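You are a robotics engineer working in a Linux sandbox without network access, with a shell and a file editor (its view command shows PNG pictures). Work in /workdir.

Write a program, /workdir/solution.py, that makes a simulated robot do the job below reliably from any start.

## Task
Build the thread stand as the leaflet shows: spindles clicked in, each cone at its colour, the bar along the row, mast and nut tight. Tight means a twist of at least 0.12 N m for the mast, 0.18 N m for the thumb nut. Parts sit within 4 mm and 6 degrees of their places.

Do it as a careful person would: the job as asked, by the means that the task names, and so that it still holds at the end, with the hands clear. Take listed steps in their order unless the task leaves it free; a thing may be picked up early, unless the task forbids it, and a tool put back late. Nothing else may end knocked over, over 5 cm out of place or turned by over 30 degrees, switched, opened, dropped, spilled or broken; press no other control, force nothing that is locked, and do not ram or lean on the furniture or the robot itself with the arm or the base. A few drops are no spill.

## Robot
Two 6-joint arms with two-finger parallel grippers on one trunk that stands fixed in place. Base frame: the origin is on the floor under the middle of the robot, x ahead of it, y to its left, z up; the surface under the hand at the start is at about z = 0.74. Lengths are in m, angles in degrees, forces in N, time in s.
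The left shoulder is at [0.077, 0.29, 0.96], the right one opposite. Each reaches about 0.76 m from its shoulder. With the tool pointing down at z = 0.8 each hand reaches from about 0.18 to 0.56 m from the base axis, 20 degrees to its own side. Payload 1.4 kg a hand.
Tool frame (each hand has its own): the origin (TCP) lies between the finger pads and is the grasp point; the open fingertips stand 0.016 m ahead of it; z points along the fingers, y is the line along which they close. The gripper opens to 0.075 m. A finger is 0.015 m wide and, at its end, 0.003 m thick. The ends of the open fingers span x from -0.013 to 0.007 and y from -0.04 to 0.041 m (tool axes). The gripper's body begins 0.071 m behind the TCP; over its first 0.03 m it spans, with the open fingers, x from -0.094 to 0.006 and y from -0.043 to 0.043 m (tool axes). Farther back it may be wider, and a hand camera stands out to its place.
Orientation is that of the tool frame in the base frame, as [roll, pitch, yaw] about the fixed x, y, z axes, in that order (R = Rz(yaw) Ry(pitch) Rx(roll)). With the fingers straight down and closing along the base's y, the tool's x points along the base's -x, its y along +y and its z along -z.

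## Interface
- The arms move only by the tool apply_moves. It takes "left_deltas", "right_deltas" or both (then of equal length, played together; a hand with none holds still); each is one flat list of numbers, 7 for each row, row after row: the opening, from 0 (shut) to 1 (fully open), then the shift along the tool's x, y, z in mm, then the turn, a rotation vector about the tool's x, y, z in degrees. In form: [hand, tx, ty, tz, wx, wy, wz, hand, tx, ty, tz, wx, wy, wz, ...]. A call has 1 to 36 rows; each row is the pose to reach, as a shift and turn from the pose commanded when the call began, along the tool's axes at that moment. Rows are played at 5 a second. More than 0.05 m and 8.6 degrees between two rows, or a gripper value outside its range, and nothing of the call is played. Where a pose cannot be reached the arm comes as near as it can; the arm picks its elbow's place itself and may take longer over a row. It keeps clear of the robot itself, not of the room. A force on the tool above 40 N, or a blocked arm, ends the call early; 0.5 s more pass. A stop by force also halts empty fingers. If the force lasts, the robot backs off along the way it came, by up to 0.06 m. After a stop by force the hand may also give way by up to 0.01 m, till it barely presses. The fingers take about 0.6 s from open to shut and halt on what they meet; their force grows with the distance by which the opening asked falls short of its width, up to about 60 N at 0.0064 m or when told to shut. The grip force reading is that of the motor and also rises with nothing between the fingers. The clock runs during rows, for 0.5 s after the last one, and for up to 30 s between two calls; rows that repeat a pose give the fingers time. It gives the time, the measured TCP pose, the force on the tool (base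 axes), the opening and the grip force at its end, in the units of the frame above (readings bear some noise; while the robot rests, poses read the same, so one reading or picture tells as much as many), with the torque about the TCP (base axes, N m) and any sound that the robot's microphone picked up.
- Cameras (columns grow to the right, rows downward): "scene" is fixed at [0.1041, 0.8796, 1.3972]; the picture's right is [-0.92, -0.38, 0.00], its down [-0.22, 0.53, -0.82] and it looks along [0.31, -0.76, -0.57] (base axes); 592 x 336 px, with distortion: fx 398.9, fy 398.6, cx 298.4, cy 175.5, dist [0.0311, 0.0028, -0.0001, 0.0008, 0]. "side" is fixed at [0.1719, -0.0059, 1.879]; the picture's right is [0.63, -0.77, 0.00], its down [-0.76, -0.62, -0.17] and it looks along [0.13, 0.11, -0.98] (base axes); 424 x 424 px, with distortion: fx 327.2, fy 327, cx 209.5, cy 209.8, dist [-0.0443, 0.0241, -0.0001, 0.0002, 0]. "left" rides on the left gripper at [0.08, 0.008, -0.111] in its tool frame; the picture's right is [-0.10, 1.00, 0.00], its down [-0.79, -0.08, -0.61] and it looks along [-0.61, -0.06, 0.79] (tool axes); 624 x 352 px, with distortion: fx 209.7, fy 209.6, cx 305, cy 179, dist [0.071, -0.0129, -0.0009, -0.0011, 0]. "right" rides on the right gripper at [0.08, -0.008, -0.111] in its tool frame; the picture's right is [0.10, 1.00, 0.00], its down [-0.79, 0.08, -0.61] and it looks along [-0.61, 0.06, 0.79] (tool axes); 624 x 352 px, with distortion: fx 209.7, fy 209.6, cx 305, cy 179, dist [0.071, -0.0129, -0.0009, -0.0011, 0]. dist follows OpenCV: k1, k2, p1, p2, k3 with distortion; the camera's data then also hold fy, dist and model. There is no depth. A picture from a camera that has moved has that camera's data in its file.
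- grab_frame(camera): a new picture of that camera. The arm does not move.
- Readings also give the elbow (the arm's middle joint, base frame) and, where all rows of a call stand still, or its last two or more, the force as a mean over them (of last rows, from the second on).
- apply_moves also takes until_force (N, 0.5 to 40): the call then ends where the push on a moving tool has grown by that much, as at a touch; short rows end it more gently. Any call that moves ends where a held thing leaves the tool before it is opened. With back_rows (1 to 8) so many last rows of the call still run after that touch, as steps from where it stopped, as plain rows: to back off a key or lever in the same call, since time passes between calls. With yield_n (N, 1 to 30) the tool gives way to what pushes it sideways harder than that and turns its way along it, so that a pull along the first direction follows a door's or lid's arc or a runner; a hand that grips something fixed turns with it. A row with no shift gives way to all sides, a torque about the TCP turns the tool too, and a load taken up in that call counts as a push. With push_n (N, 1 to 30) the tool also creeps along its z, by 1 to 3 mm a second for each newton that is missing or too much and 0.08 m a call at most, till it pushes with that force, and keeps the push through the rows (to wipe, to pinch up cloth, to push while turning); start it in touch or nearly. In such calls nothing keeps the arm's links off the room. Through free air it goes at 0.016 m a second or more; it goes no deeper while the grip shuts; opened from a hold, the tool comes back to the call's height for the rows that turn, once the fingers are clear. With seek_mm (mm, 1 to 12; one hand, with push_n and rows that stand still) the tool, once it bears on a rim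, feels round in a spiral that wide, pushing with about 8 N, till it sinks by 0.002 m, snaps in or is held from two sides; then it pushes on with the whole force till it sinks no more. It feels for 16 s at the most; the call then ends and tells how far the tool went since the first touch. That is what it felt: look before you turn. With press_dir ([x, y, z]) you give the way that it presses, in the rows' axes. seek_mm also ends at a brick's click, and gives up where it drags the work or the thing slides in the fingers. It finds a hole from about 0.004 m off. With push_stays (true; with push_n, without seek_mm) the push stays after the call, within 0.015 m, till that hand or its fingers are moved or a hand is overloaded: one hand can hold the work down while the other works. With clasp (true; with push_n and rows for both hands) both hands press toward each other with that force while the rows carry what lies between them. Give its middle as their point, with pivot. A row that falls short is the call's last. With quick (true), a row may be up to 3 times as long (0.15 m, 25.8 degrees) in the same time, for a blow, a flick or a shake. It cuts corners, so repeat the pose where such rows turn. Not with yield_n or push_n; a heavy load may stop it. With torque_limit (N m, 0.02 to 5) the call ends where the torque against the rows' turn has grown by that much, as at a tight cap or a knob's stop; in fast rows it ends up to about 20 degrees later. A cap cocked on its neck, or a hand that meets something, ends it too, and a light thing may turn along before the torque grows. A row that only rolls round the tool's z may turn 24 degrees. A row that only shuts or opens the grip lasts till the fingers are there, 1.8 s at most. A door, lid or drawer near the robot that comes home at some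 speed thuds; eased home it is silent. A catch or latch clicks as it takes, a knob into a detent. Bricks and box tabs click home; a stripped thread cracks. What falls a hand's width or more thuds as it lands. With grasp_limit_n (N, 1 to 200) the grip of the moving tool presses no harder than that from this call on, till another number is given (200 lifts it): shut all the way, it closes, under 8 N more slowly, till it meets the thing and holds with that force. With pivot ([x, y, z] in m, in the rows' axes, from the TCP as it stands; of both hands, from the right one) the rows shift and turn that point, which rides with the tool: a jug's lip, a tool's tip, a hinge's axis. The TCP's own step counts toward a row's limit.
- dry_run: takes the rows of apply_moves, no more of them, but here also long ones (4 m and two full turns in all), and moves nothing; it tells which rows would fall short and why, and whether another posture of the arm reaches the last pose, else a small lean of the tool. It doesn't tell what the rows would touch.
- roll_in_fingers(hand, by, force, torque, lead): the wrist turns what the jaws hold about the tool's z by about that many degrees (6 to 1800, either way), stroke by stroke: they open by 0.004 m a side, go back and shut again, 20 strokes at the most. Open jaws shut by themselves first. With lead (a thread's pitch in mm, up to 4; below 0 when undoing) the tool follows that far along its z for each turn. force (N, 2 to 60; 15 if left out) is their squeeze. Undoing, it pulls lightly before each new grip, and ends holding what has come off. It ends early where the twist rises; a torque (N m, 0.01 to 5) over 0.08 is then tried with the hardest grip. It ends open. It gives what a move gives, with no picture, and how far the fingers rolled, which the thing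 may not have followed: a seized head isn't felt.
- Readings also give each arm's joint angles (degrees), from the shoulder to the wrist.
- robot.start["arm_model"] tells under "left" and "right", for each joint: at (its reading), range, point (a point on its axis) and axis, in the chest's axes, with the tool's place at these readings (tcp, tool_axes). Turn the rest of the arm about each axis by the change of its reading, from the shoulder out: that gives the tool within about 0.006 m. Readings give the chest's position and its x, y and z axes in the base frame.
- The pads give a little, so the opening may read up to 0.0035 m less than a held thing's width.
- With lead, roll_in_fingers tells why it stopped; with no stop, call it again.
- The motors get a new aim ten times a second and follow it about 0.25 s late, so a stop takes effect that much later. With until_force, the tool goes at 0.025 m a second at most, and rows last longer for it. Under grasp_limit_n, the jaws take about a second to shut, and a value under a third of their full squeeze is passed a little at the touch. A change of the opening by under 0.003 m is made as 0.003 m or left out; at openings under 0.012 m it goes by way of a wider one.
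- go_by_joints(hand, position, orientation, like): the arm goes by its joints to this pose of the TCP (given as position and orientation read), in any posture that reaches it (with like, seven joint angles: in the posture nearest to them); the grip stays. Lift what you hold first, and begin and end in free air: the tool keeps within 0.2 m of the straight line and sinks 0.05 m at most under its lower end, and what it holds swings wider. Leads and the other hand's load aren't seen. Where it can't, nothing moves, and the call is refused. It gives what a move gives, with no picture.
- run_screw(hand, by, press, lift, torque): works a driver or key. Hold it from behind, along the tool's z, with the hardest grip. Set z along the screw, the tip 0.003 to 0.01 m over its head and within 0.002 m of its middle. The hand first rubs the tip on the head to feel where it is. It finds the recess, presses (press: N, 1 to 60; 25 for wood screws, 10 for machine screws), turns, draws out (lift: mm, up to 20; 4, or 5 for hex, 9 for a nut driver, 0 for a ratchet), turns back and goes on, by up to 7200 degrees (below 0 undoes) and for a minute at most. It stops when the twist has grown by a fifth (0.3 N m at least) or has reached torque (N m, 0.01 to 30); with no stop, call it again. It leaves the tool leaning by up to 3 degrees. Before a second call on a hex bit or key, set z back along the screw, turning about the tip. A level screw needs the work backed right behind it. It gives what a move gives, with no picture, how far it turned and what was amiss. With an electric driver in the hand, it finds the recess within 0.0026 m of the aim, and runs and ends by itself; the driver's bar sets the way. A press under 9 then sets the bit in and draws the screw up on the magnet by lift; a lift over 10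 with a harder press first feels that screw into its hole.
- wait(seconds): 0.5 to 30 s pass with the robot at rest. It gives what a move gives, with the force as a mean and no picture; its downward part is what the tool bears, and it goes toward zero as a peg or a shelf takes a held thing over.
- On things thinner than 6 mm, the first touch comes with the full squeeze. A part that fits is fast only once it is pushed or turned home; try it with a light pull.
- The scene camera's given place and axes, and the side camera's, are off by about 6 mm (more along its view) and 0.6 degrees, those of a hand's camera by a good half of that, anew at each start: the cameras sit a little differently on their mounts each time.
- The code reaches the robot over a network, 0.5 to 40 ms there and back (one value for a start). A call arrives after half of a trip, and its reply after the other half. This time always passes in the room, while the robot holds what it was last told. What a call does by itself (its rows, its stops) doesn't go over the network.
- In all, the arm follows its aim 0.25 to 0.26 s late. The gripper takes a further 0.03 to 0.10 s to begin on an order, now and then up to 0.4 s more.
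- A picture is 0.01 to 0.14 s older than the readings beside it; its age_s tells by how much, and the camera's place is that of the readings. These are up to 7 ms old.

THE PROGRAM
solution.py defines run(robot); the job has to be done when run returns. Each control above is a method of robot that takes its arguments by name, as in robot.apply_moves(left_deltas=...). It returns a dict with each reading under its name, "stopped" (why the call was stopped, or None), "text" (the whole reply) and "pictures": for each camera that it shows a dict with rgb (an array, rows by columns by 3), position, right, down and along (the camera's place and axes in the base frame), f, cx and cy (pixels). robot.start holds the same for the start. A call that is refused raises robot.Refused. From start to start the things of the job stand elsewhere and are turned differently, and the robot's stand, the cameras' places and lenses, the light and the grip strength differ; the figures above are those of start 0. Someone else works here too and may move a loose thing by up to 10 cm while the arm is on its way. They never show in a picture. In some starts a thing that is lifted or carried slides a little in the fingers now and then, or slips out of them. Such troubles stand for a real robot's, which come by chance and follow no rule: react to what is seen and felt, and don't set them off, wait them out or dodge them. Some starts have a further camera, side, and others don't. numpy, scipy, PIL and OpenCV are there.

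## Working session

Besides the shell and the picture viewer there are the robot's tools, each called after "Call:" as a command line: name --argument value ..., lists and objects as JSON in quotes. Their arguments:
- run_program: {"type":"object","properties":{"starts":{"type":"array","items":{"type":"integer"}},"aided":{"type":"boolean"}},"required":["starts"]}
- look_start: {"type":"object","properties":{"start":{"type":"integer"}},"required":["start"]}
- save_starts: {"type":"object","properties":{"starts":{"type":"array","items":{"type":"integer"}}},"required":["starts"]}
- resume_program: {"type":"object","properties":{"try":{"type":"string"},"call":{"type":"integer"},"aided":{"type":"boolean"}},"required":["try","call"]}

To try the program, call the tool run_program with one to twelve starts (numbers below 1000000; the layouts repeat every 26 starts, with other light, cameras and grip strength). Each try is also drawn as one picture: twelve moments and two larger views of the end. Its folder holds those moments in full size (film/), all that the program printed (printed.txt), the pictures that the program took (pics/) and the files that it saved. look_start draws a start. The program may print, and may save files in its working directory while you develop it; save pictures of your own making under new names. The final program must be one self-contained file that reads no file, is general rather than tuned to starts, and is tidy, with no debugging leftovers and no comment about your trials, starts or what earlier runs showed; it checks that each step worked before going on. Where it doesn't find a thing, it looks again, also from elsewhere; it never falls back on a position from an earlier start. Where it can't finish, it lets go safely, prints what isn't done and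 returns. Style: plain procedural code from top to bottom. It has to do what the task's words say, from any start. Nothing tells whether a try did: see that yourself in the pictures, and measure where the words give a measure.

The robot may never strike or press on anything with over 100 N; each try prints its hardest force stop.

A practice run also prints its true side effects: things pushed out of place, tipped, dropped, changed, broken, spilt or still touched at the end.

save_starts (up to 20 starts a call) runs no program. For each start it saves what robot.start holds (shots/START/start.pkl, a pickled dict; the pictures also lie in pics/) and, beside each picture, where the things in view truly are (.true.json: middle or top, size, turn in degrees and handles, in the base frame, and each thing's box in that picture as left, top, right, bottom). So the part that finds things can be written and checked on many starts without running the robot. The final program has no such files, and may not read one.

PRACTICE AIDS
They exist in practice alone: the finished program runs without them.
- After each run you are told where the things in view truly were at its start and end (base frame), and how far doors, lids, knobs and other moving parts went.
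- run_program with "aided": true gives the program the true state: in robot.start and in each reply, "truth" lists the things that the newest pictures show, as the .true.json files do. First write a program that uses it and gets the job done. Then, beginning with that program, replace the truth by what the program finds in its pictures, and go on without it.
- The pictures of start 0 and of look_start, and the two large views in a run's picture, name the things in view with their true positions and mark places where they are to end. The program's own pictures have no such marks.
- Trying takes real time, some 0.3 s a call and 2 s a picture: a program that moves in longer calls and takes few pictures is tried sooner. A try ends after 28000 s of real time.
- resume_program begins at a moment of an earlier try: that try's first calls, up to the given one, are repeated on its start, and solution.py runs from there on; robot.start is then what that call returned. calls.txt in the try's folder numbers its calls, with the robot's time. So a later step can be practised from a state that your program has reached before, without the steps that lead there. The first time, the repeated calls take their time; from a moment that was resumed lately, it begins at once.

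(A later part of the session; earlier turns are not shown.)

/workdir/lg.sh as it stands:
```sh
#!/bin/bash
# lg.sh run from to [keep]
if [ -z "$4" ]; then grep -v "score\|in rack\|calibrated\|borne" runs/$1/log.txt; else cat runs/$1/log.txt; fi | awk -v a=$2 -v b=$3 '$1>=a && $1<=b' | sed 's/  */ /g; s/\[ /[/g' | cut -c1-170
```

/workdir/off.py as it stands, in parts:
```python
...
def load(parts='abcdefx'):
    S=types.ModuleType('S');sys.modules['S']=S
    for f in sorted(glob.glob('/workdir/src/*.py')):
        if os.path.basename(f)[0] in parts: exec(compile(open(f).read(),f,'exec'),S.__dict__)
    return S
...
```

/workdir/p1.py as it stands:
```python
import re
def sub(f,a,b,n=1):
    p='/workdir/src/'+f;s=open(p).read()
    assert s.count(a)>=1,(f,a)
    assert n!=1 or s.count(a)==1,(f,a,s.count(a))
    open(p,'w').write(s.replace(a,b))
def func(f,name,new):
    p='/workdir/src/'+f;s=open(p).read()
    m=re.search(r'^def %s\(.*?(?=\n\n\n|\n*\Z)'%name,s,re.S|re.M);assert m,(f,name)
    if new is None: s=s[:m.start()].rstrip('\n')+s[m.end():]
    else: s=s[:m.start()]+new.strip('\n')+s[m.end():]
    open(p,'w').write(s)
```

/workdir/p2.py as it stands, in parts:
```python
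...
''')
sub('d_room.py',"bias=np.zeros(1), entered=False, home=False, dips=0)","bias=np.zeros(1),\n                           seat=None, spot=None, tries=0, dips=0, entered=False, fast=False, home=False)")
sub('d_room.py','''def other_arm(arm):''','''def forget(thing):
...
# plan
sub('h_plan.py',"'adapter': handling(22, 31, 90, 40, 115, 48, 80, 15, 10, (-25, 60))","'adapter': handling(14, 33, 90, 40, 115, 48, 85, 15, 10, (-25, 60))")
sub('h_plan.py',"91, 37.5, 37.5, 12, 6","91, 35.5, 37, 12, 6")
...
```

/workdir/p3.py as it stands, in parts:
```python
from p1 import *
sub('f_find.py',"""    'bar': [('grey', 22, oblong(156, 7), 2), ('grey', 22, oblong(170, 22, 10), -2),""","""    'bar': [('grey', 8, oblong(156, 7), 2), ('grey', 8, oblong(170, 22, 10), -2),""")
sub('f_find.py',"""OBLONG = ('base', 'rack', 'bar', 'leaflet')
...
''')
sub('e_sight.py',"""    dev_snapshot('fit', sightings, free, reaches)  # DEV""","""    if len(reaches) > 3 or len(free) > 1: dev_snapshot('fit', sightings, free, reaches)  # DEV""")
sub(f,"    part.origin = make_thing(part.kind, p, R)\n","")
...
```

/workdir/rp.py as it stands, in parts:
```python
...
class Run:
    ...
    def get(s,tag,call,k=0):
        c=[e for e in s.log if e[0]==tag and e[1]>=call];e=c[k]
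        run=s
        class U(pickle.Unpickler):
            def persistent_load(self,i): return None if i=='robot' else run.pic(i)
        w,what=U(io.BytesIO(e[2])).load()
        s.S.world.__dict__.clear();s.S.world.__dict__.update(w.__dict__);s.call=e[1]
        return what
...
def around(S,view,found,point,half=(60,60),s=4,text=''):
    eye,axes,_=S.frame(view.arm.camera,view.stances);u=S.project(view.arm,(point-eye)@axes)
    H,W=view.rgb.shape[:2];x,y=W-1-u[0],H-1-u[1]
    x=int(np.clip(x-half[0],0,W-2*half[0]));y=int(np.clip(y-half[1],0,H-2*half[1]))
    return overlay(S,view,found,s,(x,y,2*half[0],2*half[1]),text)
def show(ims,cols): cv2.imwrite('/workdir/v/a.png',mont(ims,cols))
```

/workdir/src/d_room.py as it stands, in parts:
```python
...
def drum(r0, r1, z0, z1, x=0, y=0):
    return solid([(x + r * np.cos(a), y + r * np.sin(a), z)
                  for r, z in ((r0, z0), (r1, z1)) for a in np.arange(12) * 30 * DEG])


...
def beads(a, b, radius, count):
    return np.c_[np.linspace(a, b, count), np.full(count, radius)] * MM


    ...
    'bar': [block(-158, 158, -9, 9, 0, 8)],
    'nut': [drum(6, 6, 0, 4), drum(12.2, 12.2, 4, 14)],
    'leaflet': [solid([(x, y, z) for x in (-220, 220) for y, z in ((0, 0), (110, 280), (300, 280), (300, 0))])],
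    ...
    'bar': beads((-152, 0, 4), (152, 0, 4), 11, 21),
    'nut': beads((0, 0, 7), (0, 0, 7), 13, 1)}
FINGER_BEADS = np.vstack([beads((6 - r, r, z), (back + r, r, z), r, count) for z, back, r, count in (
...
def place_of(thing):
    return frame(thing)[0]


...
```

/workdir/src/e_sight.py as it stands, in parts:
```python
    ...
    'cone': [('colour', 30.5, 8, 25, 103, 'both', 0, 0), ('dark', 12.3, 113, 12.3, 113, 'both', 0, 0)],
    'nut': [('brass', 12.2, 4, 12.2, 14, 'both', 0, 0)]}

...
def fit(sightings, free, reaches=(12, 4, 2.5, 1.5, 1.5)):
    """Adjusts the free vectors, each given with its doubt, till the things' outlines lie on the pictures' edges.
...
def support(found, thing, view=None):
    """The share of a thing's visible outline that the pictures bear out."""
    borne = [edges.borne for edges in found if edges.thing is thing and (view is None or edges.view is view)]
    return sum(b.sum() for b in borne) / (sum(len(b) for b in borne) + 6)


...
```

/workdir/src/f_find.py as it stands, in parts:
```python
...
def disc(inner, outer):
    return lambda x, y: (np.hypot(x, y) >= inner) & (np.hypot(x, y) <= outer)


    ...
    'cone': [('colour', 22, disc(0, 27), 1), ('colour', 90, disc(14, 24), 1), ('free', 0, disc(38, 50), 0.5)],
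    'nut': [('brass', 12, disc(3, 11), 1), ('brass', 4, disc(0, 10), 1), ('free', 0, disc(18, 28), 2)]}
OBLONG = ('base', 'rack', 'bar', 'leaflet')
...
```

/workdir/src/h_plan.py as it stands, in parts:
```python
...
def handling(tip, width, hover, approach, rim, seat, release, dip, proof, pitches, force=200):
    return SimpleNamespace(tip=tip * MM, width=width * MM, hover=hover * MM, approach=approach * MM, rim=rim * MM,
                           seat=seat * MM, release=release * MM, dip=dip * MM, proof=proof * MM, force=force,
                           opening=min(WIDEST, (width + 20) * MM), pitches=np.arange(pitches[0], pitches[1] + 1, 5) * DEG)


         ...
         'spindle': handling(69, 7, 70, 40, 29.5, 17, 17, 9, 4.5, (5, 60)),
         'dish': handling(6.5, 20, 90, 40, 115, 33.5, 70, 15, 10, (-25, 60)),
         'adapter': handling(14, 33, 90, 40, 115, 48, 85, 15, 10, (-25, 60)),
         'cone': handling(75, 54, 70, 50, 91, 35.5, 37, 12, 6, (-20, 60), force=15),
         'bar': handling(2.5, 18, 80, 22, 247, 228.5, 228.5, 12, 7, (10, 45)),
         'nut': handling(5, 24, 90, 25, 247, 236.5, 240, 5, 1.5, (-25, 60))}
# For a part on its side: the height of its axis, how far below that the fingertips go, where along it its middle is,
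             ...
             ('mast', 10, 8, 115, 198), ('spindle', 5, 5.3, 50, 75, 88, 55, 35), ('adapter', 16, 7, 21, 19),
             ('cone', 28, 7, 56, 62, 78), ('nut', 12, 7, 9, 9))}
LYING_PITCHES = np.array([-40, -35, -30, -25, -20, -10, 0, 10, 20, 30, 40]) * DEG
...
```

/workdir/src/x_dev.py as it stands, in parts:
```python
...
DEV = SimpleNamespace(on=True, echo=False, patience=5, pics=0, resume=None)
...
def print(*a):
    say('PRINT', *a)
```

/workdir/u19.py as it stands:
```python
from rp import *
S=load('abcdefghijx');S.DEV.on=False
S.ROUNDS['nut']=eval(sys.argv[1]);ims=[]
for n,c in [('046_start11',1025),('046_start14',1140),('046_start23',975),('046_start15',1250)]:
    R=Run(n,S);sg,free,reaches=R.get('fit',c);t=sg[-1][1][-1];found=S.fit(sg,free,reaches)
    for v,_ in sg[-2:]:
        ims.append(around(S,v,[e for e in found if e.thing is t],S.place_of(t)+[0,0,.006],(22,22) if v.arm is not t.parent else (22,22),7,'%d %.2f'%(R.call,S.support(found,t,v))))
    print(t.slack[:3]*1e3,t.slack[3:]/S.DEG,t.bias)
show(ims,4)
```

View /workdir/v/a.png

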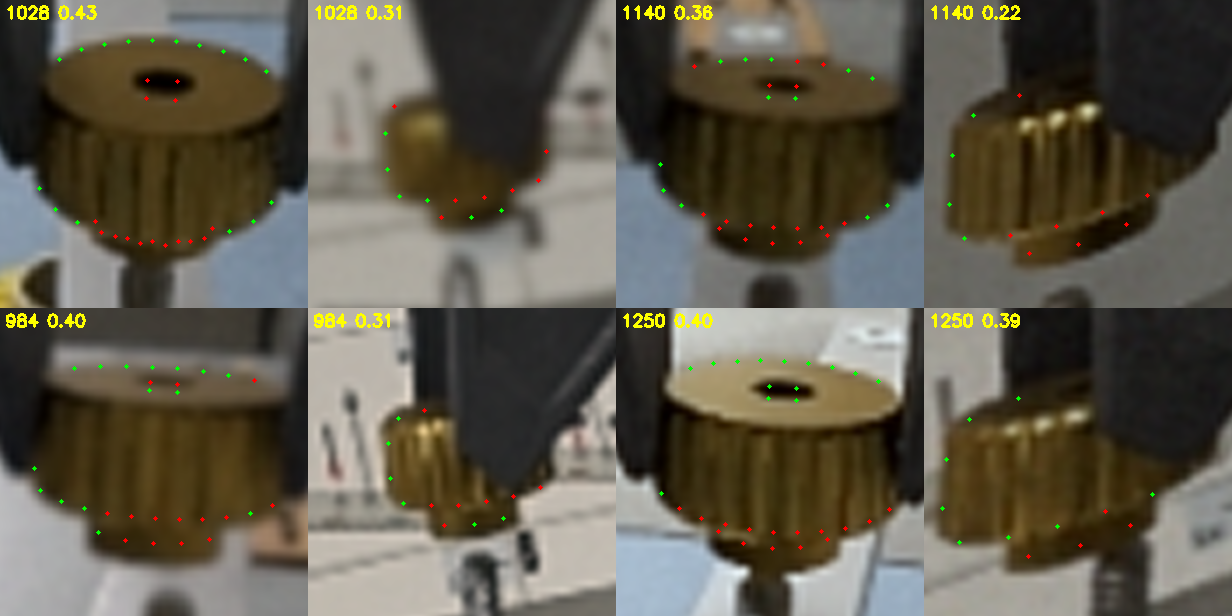

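```bash
cd /workdir; export OMP_NUM_THREADS=1 OPENBLAS_NUM_THREADS=1; python3 - <<'E'
from p1 import *
sub('e_sight.py',"""'nut': [('brass', 12.2, 4, 12.2, 14, 'both', 0, 0)]}""","""'nut': [('brass', 12.2, 6.2, 12.2, 16, 'both', 0, 0), ('brass', 7, 0, 7, 6, 'foot', 0, 0), ('dark', 2.8, 16, 2.8, 16, 'both', 0, 0)]}""")
sub('d_room.py',"'nut': [drum(6, 6, 0, 4), drum(12.2, 12.2, 4, 14)]","'nut': [drum(7, 7, 0, 6), drum(12.2, 12.2, 6, 16)]")
sub('d_room.py',"'nut': beads((0, 0, 7), (0, 0, 7), 13, 1)","'nut': beads((0, 0, 9), (0, 0, 9), 13, 1)")
sub('f_find.py',"'nut': [('brass', 12, disc(3, 11), 1)","'nut': [('brass', 12, disc(3, 11), 1)")
sub('h_plan.py',"handling(5, 24, 90, 25, 247, 236.5, 240, 5, 1.5, (-25, 60))","handling(7, 24, 90, 25, 247, 236.5, 239, 7, 2.6, (-25, 60))")
sub('h_plan.py',"('nut', 12, 7, 9, 9)","('nut', 12, 7, 10, 11)")
sub('h_plan.py',"handling(6.5, 20, 90, 40, 115,","handling(6.5, 20, 90, 40, 114,")
sub('h_plan.py',"handling(14, 33, 90, 40, 115,","handling(14, 33, 90, 40, 113.5,")
E
sed -i 's/S.ROUNDS\[.nut.\]=eval(sys.argv\[1\]);//; s/t=sg\[-1\]\[1\]\[-1\];found/t=sg[-1][1][-1];t.place=t.place-t.R[:,2]*.002;found/' u19.py; python3 u19.py
```

```text
[ 0.88 -0.05  0.13] [-0.02  0.59  0.  ] [-0.02]
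[ 1.35 -0.09  0.04] [-0.03  0.71 -0.01] [0.15]
[1.5  0.06 0.36] [-0.01  0.53  0.  ] [0.02]
[ 1.42 -0.18  0.13] [-0.04 -0.11 -0.01] [0.11]
```

View /workdir/v/a.png

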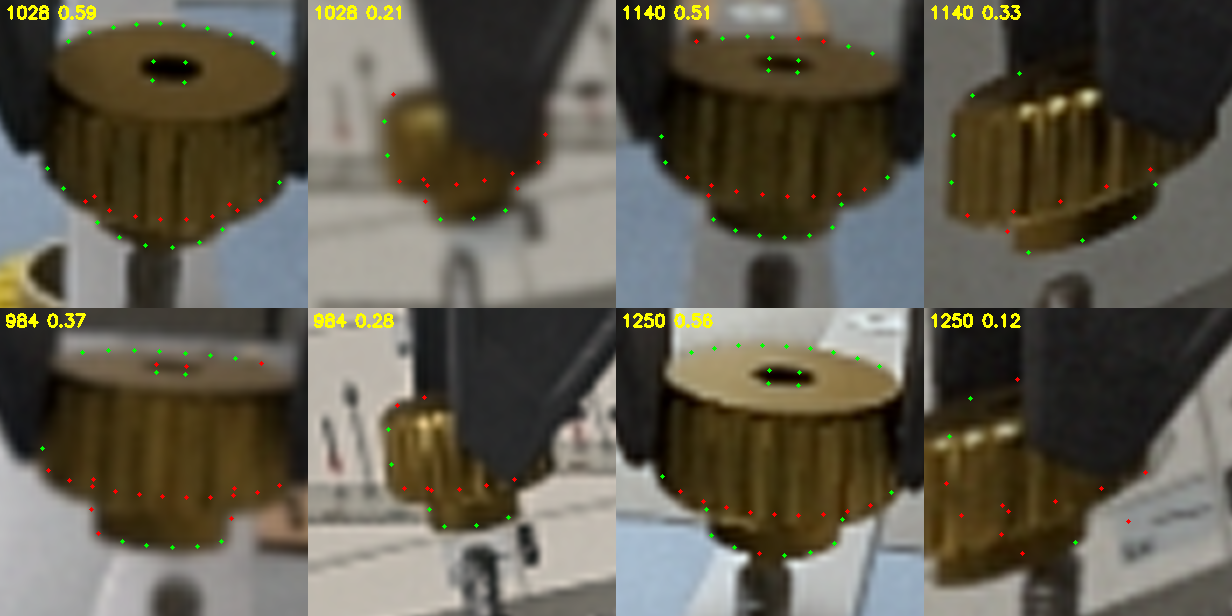

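```bash
cd /workdir; export OMP_NUM_THREADS=1 OPENBLAS_NUM_THREADS=1; python3 - <<'E'
from p1 import *
sub('e_sight.py',"""('brass', 12.2, 6.2, 12.2, 16, 'both', 0, 0), ('brass', 7, 0, 7, 6, 'foot', 0, 0)""","""('brass', 12.2, 5, 12.2, 16, 'both', 0, 0), ('brass', 7, 0, 7, 4, 'foot', 0, 0)""")
sub('d_room.py',"[drum(7, 7, 0, 6), drum(12.2, 12.2, 6, 16)]","[drum(7, 7, 0, 5), drum(12.2, 12.2, 5, 16)]")
sub('h_plan.py',"handling(7, 24, 90, 25,","handling(6, 24, 90, 25,")
E
python3 u19.py; ./lg.sh 046_start15 1226 1260 1 | cut -c1-150
```

```text
[ 1.05 -0.09  0.13] [ 0.    0.82 -0.  ] [-0.04]
[ 1.49 -0.08 -0.02] [-0.05  0.   -0.01] [0.07]
[1.61 0.01 0.38] [ 0.01  0.49 -0.  ] [0.03]
[ 1.76 -0.11  0.  ] [-0.05 -0.23 -0.01] [0.1]
1228 2632.8 borne nut 0.60
1228 2632.8 borne nut 0.64
1228 2632.8 held 0.0244 [-0.18 -0.07 0.12] [0.01 -1.3 0. ]
1228 2632.8 ASSEMBLE nut 0.0 yaw 95 cost 1.3
1231 2654.2 watcher [-233.25 62.5 64.7 ] merit 5.4 39
1233 2654.2 borne base 0.50/0.00 mast 0.67/0.27 bar 0.72/0.48 nut 0.56/0.00
1233 2654.2 borne base 0.50/0.00 mast 0.67/0.27 bar 0.72/0.47 nut 0.56/0.00
1233 2654.2 way [-2.01 -4.77 -25.7 ] miss 8.30 askew [-0.82 0.55] hold [0.6 -0.1 -0.26] [0.02 -1.69 -0.01]
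1236 2657.8 borne base 0.54/0.00 mast 0.74/0.36 bar 0.49/0.37 nut 0.57/0.10
1236 2657.8 way [1.34 4.84 -9.47] miss 4.27 askew [0.19 -0.06] hold [-0.17 -0.03 -0.03] [0.01 -1.71 -0. ]
1248 2676.6 steered 11 [0.56 0.8 ] gap 4.4 [0.31 0.1 0.15 -0.07 -0.12 -0.01]
1250 2676.6 borne base 0.54/0.00 mast 0.72/0.36 bar 0.54/0.40 nut 0.54/0.00
1250 2676.6 way [-0.34 0.16 -5.6 ] miss 0.66 askew [-0.69 -0.59] hold [-0.17 -0.06 0.14] [-0. -1.72 -0. ]
1251 2679.3 dip [0.18 0.09 3.54] [1.2 0.7 1.9]
1252 2681.8 stuck [-0.41 0.27 3.53] [0.7 -0.4 1.4]
1253 2683.2 dip [0.6 -1.12 2.47] [-1.2 -1.2 3.8]
1254 2685.7 stuck [0.82 -0.91 3.4 ] [-1. -0.2 0.9]
1255 2687.1 dip [0.92 -1.68 2.07] [-0.7 0.7 4.3]
1258 2689.6 borne base 0.50/0.00 mast 0.74/0.42 bar 0.47/0.26 nut 0.58/0.22
1258 2689.6 DIPPED nut [-0.3 0. ] [0.43 -4.74 -2.06] [1.1 0. 1.5]
```

View /workdir/v/a.png

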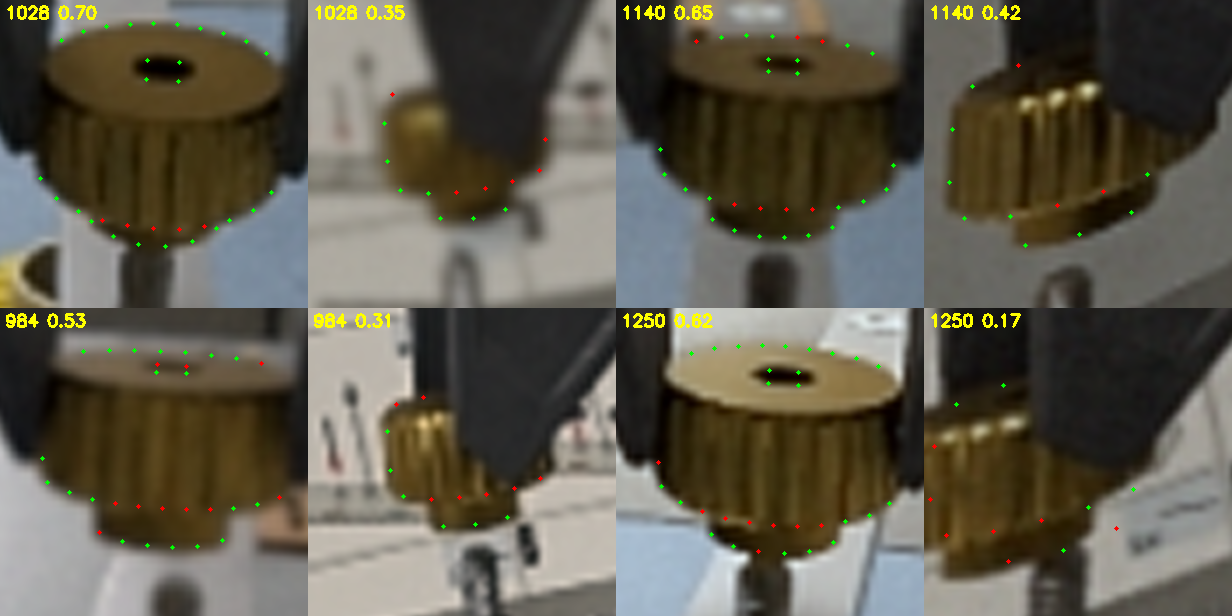

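```bash
cd /workdir; export OMP_NUM_THREADS=1 OPENBLAS_NUM_THREADS=1; cat > u20.py <<'E'
from rp import *
S=load('abcdefghijx');S.DEV.on=False;ims=[]
for n,c in eval(sys.argv[1]):
    R=Run(n,S);sg,free,reaches=R.get('fit',c);t=sg[-1][1][-1];t.place=t.place-t.R[:,2]*.002;found=S.fit(sg,free,reaches)
    for v,_ in sg[-2:]:
        ims.append(around(S,v,found,S.place_of(t)-[0,0,.02],(100,70),3,'%d %.2f'%(R.call,S.support(found,t,v))))
    print(reaches,[(x.kind,(x.slack[:3]*1e3).round(1),(x.slack[3:]/S.DEG).round(1)) for x in sg[-1][1]],sg[-1][0].stances[sg[-1][0].arm.name].play/S.DEG)
show(ims,2)
E
python3 u20.py "[('046_start15',1233),('046_start15',1250)]"
```

```text
(16, 4, 2.5, 1.5, 1.5) [('base', array([1.7, 0. , 1. ]), array([-0. , -0.1,  0.1])), ('mast', array([ 0.1,  0. , -0.3]), array([-0.1,  0.3,  0. ])), ('bar', array([-0.1, -0. ,  0.3]), array([-0. , -0.2, -0. ])), ('nut', array([ 1.5, -0.1, -0.1]), array([-0., -0., -0.]))] [ 0.62 -0.03 -0.07 -0.03 -0.4  -0.33]
(9, 4, 2.5, 1.5, 1.5) [('base', array([ 1.2, -0.2,  0.9]), array([ 0. , -0.1,  0.1])), ('mast', array([ 0.1,  0.1, -0.1]), array([-0.2,  0.2,  0. ])), ('bar', array([-0.1, -0.1,  0.1]), array([ 0. , -0.1,  0.1])), ('nut', array([ 1.8, -0.1,  0. ]), array([-0. , -0.2, -0. ]))] [ 0.3   0.   -0.01  0.03 -0.3  -0.28]
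```

View /workdir/v/a.png

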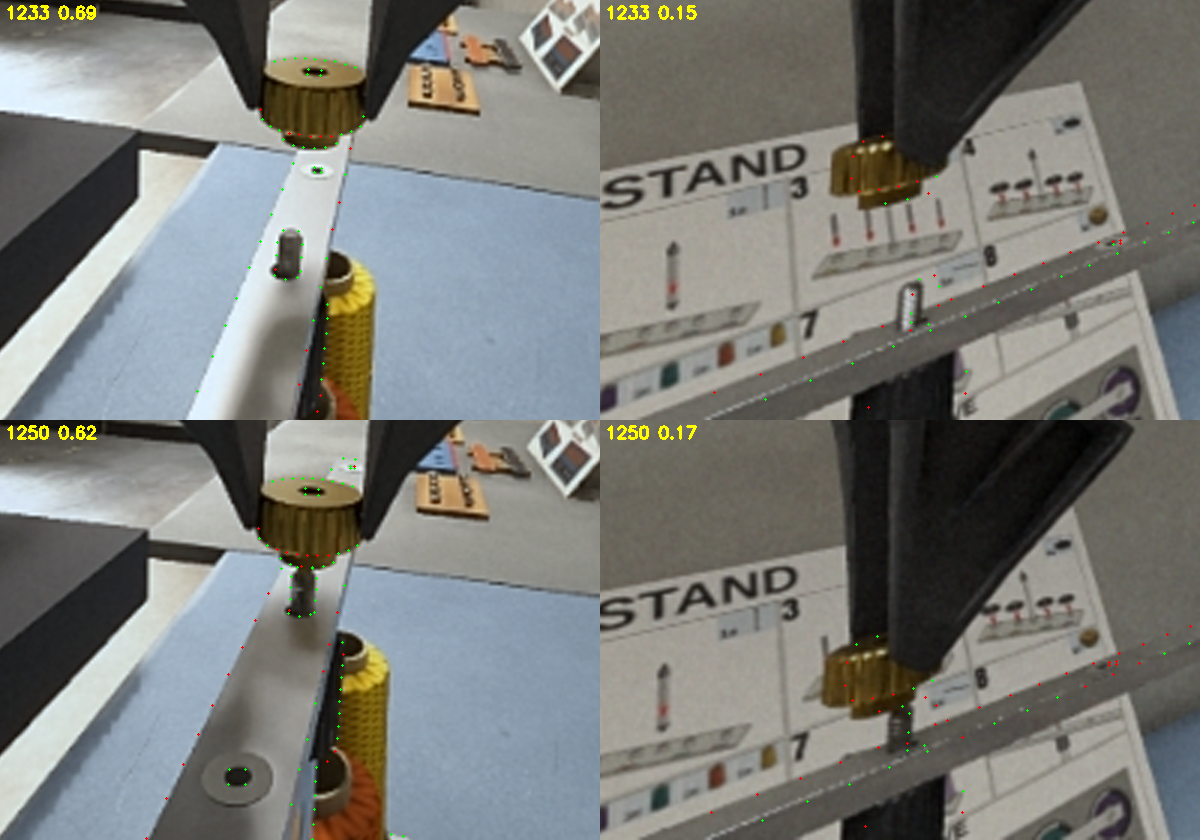

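```bash
cd /workdir; ls; wc -l src/*.py; cat src/a_head.py src/b_kin.py
```

```text
an1.py
an2.py
an3.py
basefit.py
brief.sh
build.py
cal2.py
calfit.py
cam.py
carve.py
col1.py
crop.py
e1.py
e10.py
e11.py
e12.py
e13.py
e14.py
e15.py
e2.py
e3.py
e4.py
e5.py
e6.py
e7.py
e8.py
e9.py
fake.py
fing.pkl
fing.py
hull0.npy
hull1.npy
kin.py
lay.py
lg.sh
lib0.py
lib1.py
lint.py
meas.py
mk.py
models.pkl
mon.sh
mont.py
off.py
old
p1.py
p2.py
p3.py
p4.py
pics
plan.py
play.py
plot.py
rp.py
runs
shots
show.py
solution.py
src
start0
stiff.py
t1.py
t10.py
t11.py
t2.py
t3.py
t4.py
t5.py
t6.py
t7.py
t8.py
t9.py
t_s.py
t_survey.py
u1.py
u10.py
u11.py
u12.py
u13.py
u14.py
u15.py
u16.py
u17.py
u18.py
u19.py
u2.py
u20.py
u3.py
u4.py
u5.py
u6.py
u7.py
u8.py
u9.py
v
w1.py
w2.py
w2_043_start16.pkl
w2_043_start19.pkl
w2a.txt
w2b.txt
w3.py
    30 src/a_head.py
   138 src/b_kin.py
   138 src/c_motion.py
   260 src/d_room.py
   258 src/e_sight.py
   140 src/f_find.py
   187 src/g_survey.py
   262 src/h_plan.py
   545 src/i_steps.py
   130 src/j_run.py
    55 src/x_dev.py
  2143 total
"""Builds the thread stand: mast, spindles, dishes, adapters, cones, guide bar and thumb nut.

The hand cameras survey the table and calibrate both arms on the base plate. Each part is then
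found by its outline, gripped, measured in the fingers, steered to its seat by sight and checked.
Lengths are in m and angles in rad, except in the tables of shapes, which are in mm.
"""
from types import SimpleNamespace

import cv2
import numpy as np
from scipy.optimize import linear_sum_assignment
from scipy.sparse.csgraph import dijkstra
from scipy.spatial import ConvexHull, cKDTree
from scipy.spatial.transform import Rotation

MM = 0.001
DEG = np.pi / 180
TABLE = 0.74
WIDEST = 0.075
UP = np.array([0.0, 0.0, 1.0])

world = SimpleNamespace()


class Setback(Exception):
    """A step did not go as planned, and things may not be where they were."""


class Miss(Setback):
    """A part did not go onto its seat; it is still in the fingers."""


# ---------------------------------------------------------------- kinematics

JOINTS = [0, 1, 3, 4, 5, 6]
FLEX = np.array([0, 0.11, 0.11, 0.55, 0.8, 0]) * DEG
LINK_MASS = [1.2, 1.0, 0.4, 0.4, 0.7]


def unit(v):
    return v / (np.linalg.norm(v, axis=-1, keepdims=True) + 1e-12)


def apply(R, v):
    return np.einsum('...ij,...j->...i', R, v)


def turn(vector):
    return Rotation.from_rotvec(vector).as_matrix()


def turn_between(R, target):
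    return Rotation.from_matrix(target @ np.swapaxes(R, -1, -2)).as_rotvec()


def facing(yaw, pitch):
    """Tool axes with the jaws level, heading along yaw, the fingers raised from straight down by pitch."""
    yaw, pitch = np.broadcast_arrays(yaw, pitch)
    cy, sy, cp, sp = np.cos(yaw), np.sin(yaw), np.cos(pitch), np.sin(pitch)
    return np.stack([np.stack([-cy * cp, -sy * cp, -sp], -1), np.stack([-sy, cy, 0 * cy], -1),
                     np.stack([cy * sp, sy * sp, -cp], -1)], -1)


def chain(arm, q):
    """Tool place and axes, and each joint's axis and point, for one or many sets of joint angles."""
    q = np.asarray(q)
    R = np.broadcast_to(np.eye(3), q.shape[:-1] + (3, 3))
    t = np.zeros(q.shape[:-1] + (3,))
    sine, versine = np.sin(q - arm.at)[..., None, None], 1 - np.cos(q - arm.at)[..., None, None]
    axes, points = [], []
    for j in range(6):
        axes.append(R @ arm.axis[j])
        points.append(R @ arm.point[j] + t)
        R = R @ (np.eye(3) + sine[..., j, :, :] * arm.skew[j] + versine[..., j, :, :] * arm.skew2[j])
        t = points[j] - R @ arm.point[j]
    return R @ arm.tcp + t, R @ arm.tool, np.stack(axes, -2), np.stack(points, -2)


def jacobian(place, axes, points):
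    return np.swapaxes(np.concatenate([np.cross(axes, place[..., None, :] - points), axes], -1), -1, -2)


def sag(arm, q):
    """How far the joints bend beyond their readings under the arm's own weight."""
    p, R, axes, points = chain(arm, q)
    middles = [(points[..., 1, :] + points[..., 2, :]) / 2, (points[..., 2, :] + points[..., 3, :]) / 2,
               points[..., 4, :], points[..., 5, :], p + R @ [-0.04, 0, -0.1]]
    torque = np.zeros(np.shape(q))
    for k, (middle, mass) in enumerate(zip(middles, LINK_MASS)):
        lever = np.cross(middle[..., None, :] - points, -9.81 * mass * UP)
        torque[..., :k + 2] += (axes * lever).sum(-1)[..., :k + 2]
    return FLEX * torque


def tool_pose(arm, q=None):
    """Where the tool truly is at these joint readings, by the calibrated model."""
    q = arm.q if q is None else q
    p, R, _, _ = chain(arm, q + arm.zero + sag(arm, q))
    return p + arm.shift, R


def solve(arm, place, R, seed=None):
    """Joint readings that truly put the tool at one or many poses, and which of them are within reach."""
    shape = np.broadcast_shapes(np.shape(place)[:-1], np.shape(R)[:-2])
    place = np.broadcast_to(place - arm.shift, shape + (3,)).reshape(-1, 3)
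    R = np.broadcast_to(R, shape + (3, 3)).reshape(-1, 3, 3)
    if seed is None:
        wrist = place - 0.15 * R[:, :, 2] - arm.point[0]
        seed = np.tile(np.array([0, 30, 85, 45, 90, 0]) * DEG, (len(place), 1))
        seed[:, 0] = np.arctan2(wrist[:, 1], wrist[:, 0]) * np.sign(arm.axis[0, 2])
    else:
        seed = np.broadcast_to(seed + arm.zero, shape + (6,)).reshape(-1, 6)
    q = seed.copy()
    weight = np.array([1, 1, 1, 0.2, 0.2, 0.2])
    miss = np.ones(len(q))
    busy = np.arange(len(q))
    for _ in range(22):
        p, axes_now, axes, points = chain(arm, q[busy])
        error = np.concatenate([place[busy] - p, turn_between(axes_now, R[busy])], -1) * weight
        miss[busy] = np.linalg.norm(error, axis=1)
        going = miss[busy] > 2e-5
        if not going.any():
            break
        J = (jacobian(p, axes, points) * weight[:, None])[going]
        Jt = np.swapaxes(J, 1, 2)
        step = np.linalg.solve(Jt @ J + 5e-5 * np.eye(6), Jt @ error[going][..., None])[..., 0]
        busy = busy[going]
        q[busy] += step * np.minimum(1, 0.5 / np.abs(step).max(1, keepdims=True))
        q[busy] = np.clip(q[busy], arm.low - 0.1, arm.high + 0.1)
    q = q - arm.zero
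    q = q - sag(arm, q - sag(arm, q))
    ok = (miss < 2e-4) & (q > arm.low).all(1) & (q < arm.high).all(1)
    return q.reshape(shape + (6,)), ok.reshape(shape)


def make_arm(name):
    start = world.robot.start
    model = start['arm_model'][name]
    chest = np.array(start['chest position'])
    axis = unit(np.array(model['axis'], float)[JOINTS])
    skew = np.array([np.cross(np.eye(3), a) for a in axis])
    limits = np.array(model['range'])[JOINTS] * DEG
    left, _, right = np.linalg.svd(np.array(model['tool_axes']).T)
    arm = SimpleNamespace(
        name=name, at=np.array(model['at'])[JOINTS] * DEG, axis=axis, skew=skew, skew2=skew @ skew,
        point=np.array(model['point'])[JOINTS] + chest, tcp=np.array(model['tcp']) + chest, tool=left @ right,
        low=limits[:, 0] + 5 * DEG, high=limits[:, 1] - 5 * DEG, zero=np.zeros(6), shift=np.zeros(3),
        lag=np.zeros((2, 6)), knack=np.zeros((2, 6)), opening=WIDEST, load=None, stance=None)
    arm.high[2] = min(arm.high[2], 170 * DEG)
    take_readings(arm, start)
    arm.aim = arm.q.copy()
    return arm


def take_readings(arm, reply):
    """Keeps the arm's readings; the joint angles are sharpened with the finer reading of the pose."""
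    read = np.array(reply[arm.name + '_joint angles'])[JOINTS] * DEG
    R_read = Rotation.from_euler('xyz', reply[arm.name + '_orientation'], degrees=True).as_matrix()
    p, R, axes, points = chain(arm, read)
    J = jacobian(p, axes, points)
    weight = np.array([10, 10, 10, 1, 1, 1.0])
    error = np.r_[reply[arm.name + '_position'] - p, turn_between(R, R_read)]
    arm.q = read + np.linalg.lstsq(np.vstack([J * weight[:, None], np.eye(6)]),
                                   np.r_[error * weight, np.zeros(6)], rcond=None)[0]
    arm.wrench = np.r_[reply[arm.name + '_wrist_force'], reply[arm.name + '_moment']]
    arm.width = reply[arm.name + '_width']
    if arm.stance is None or np.abs(arm.q - arm.stance.q).max() > 0.03 * DEG or arm.width != arm.stance.width:
        arm.stance = SimpleNamespace(arm=arm, q=arm.q, width=arm.width, play=np.zeros(6))
```

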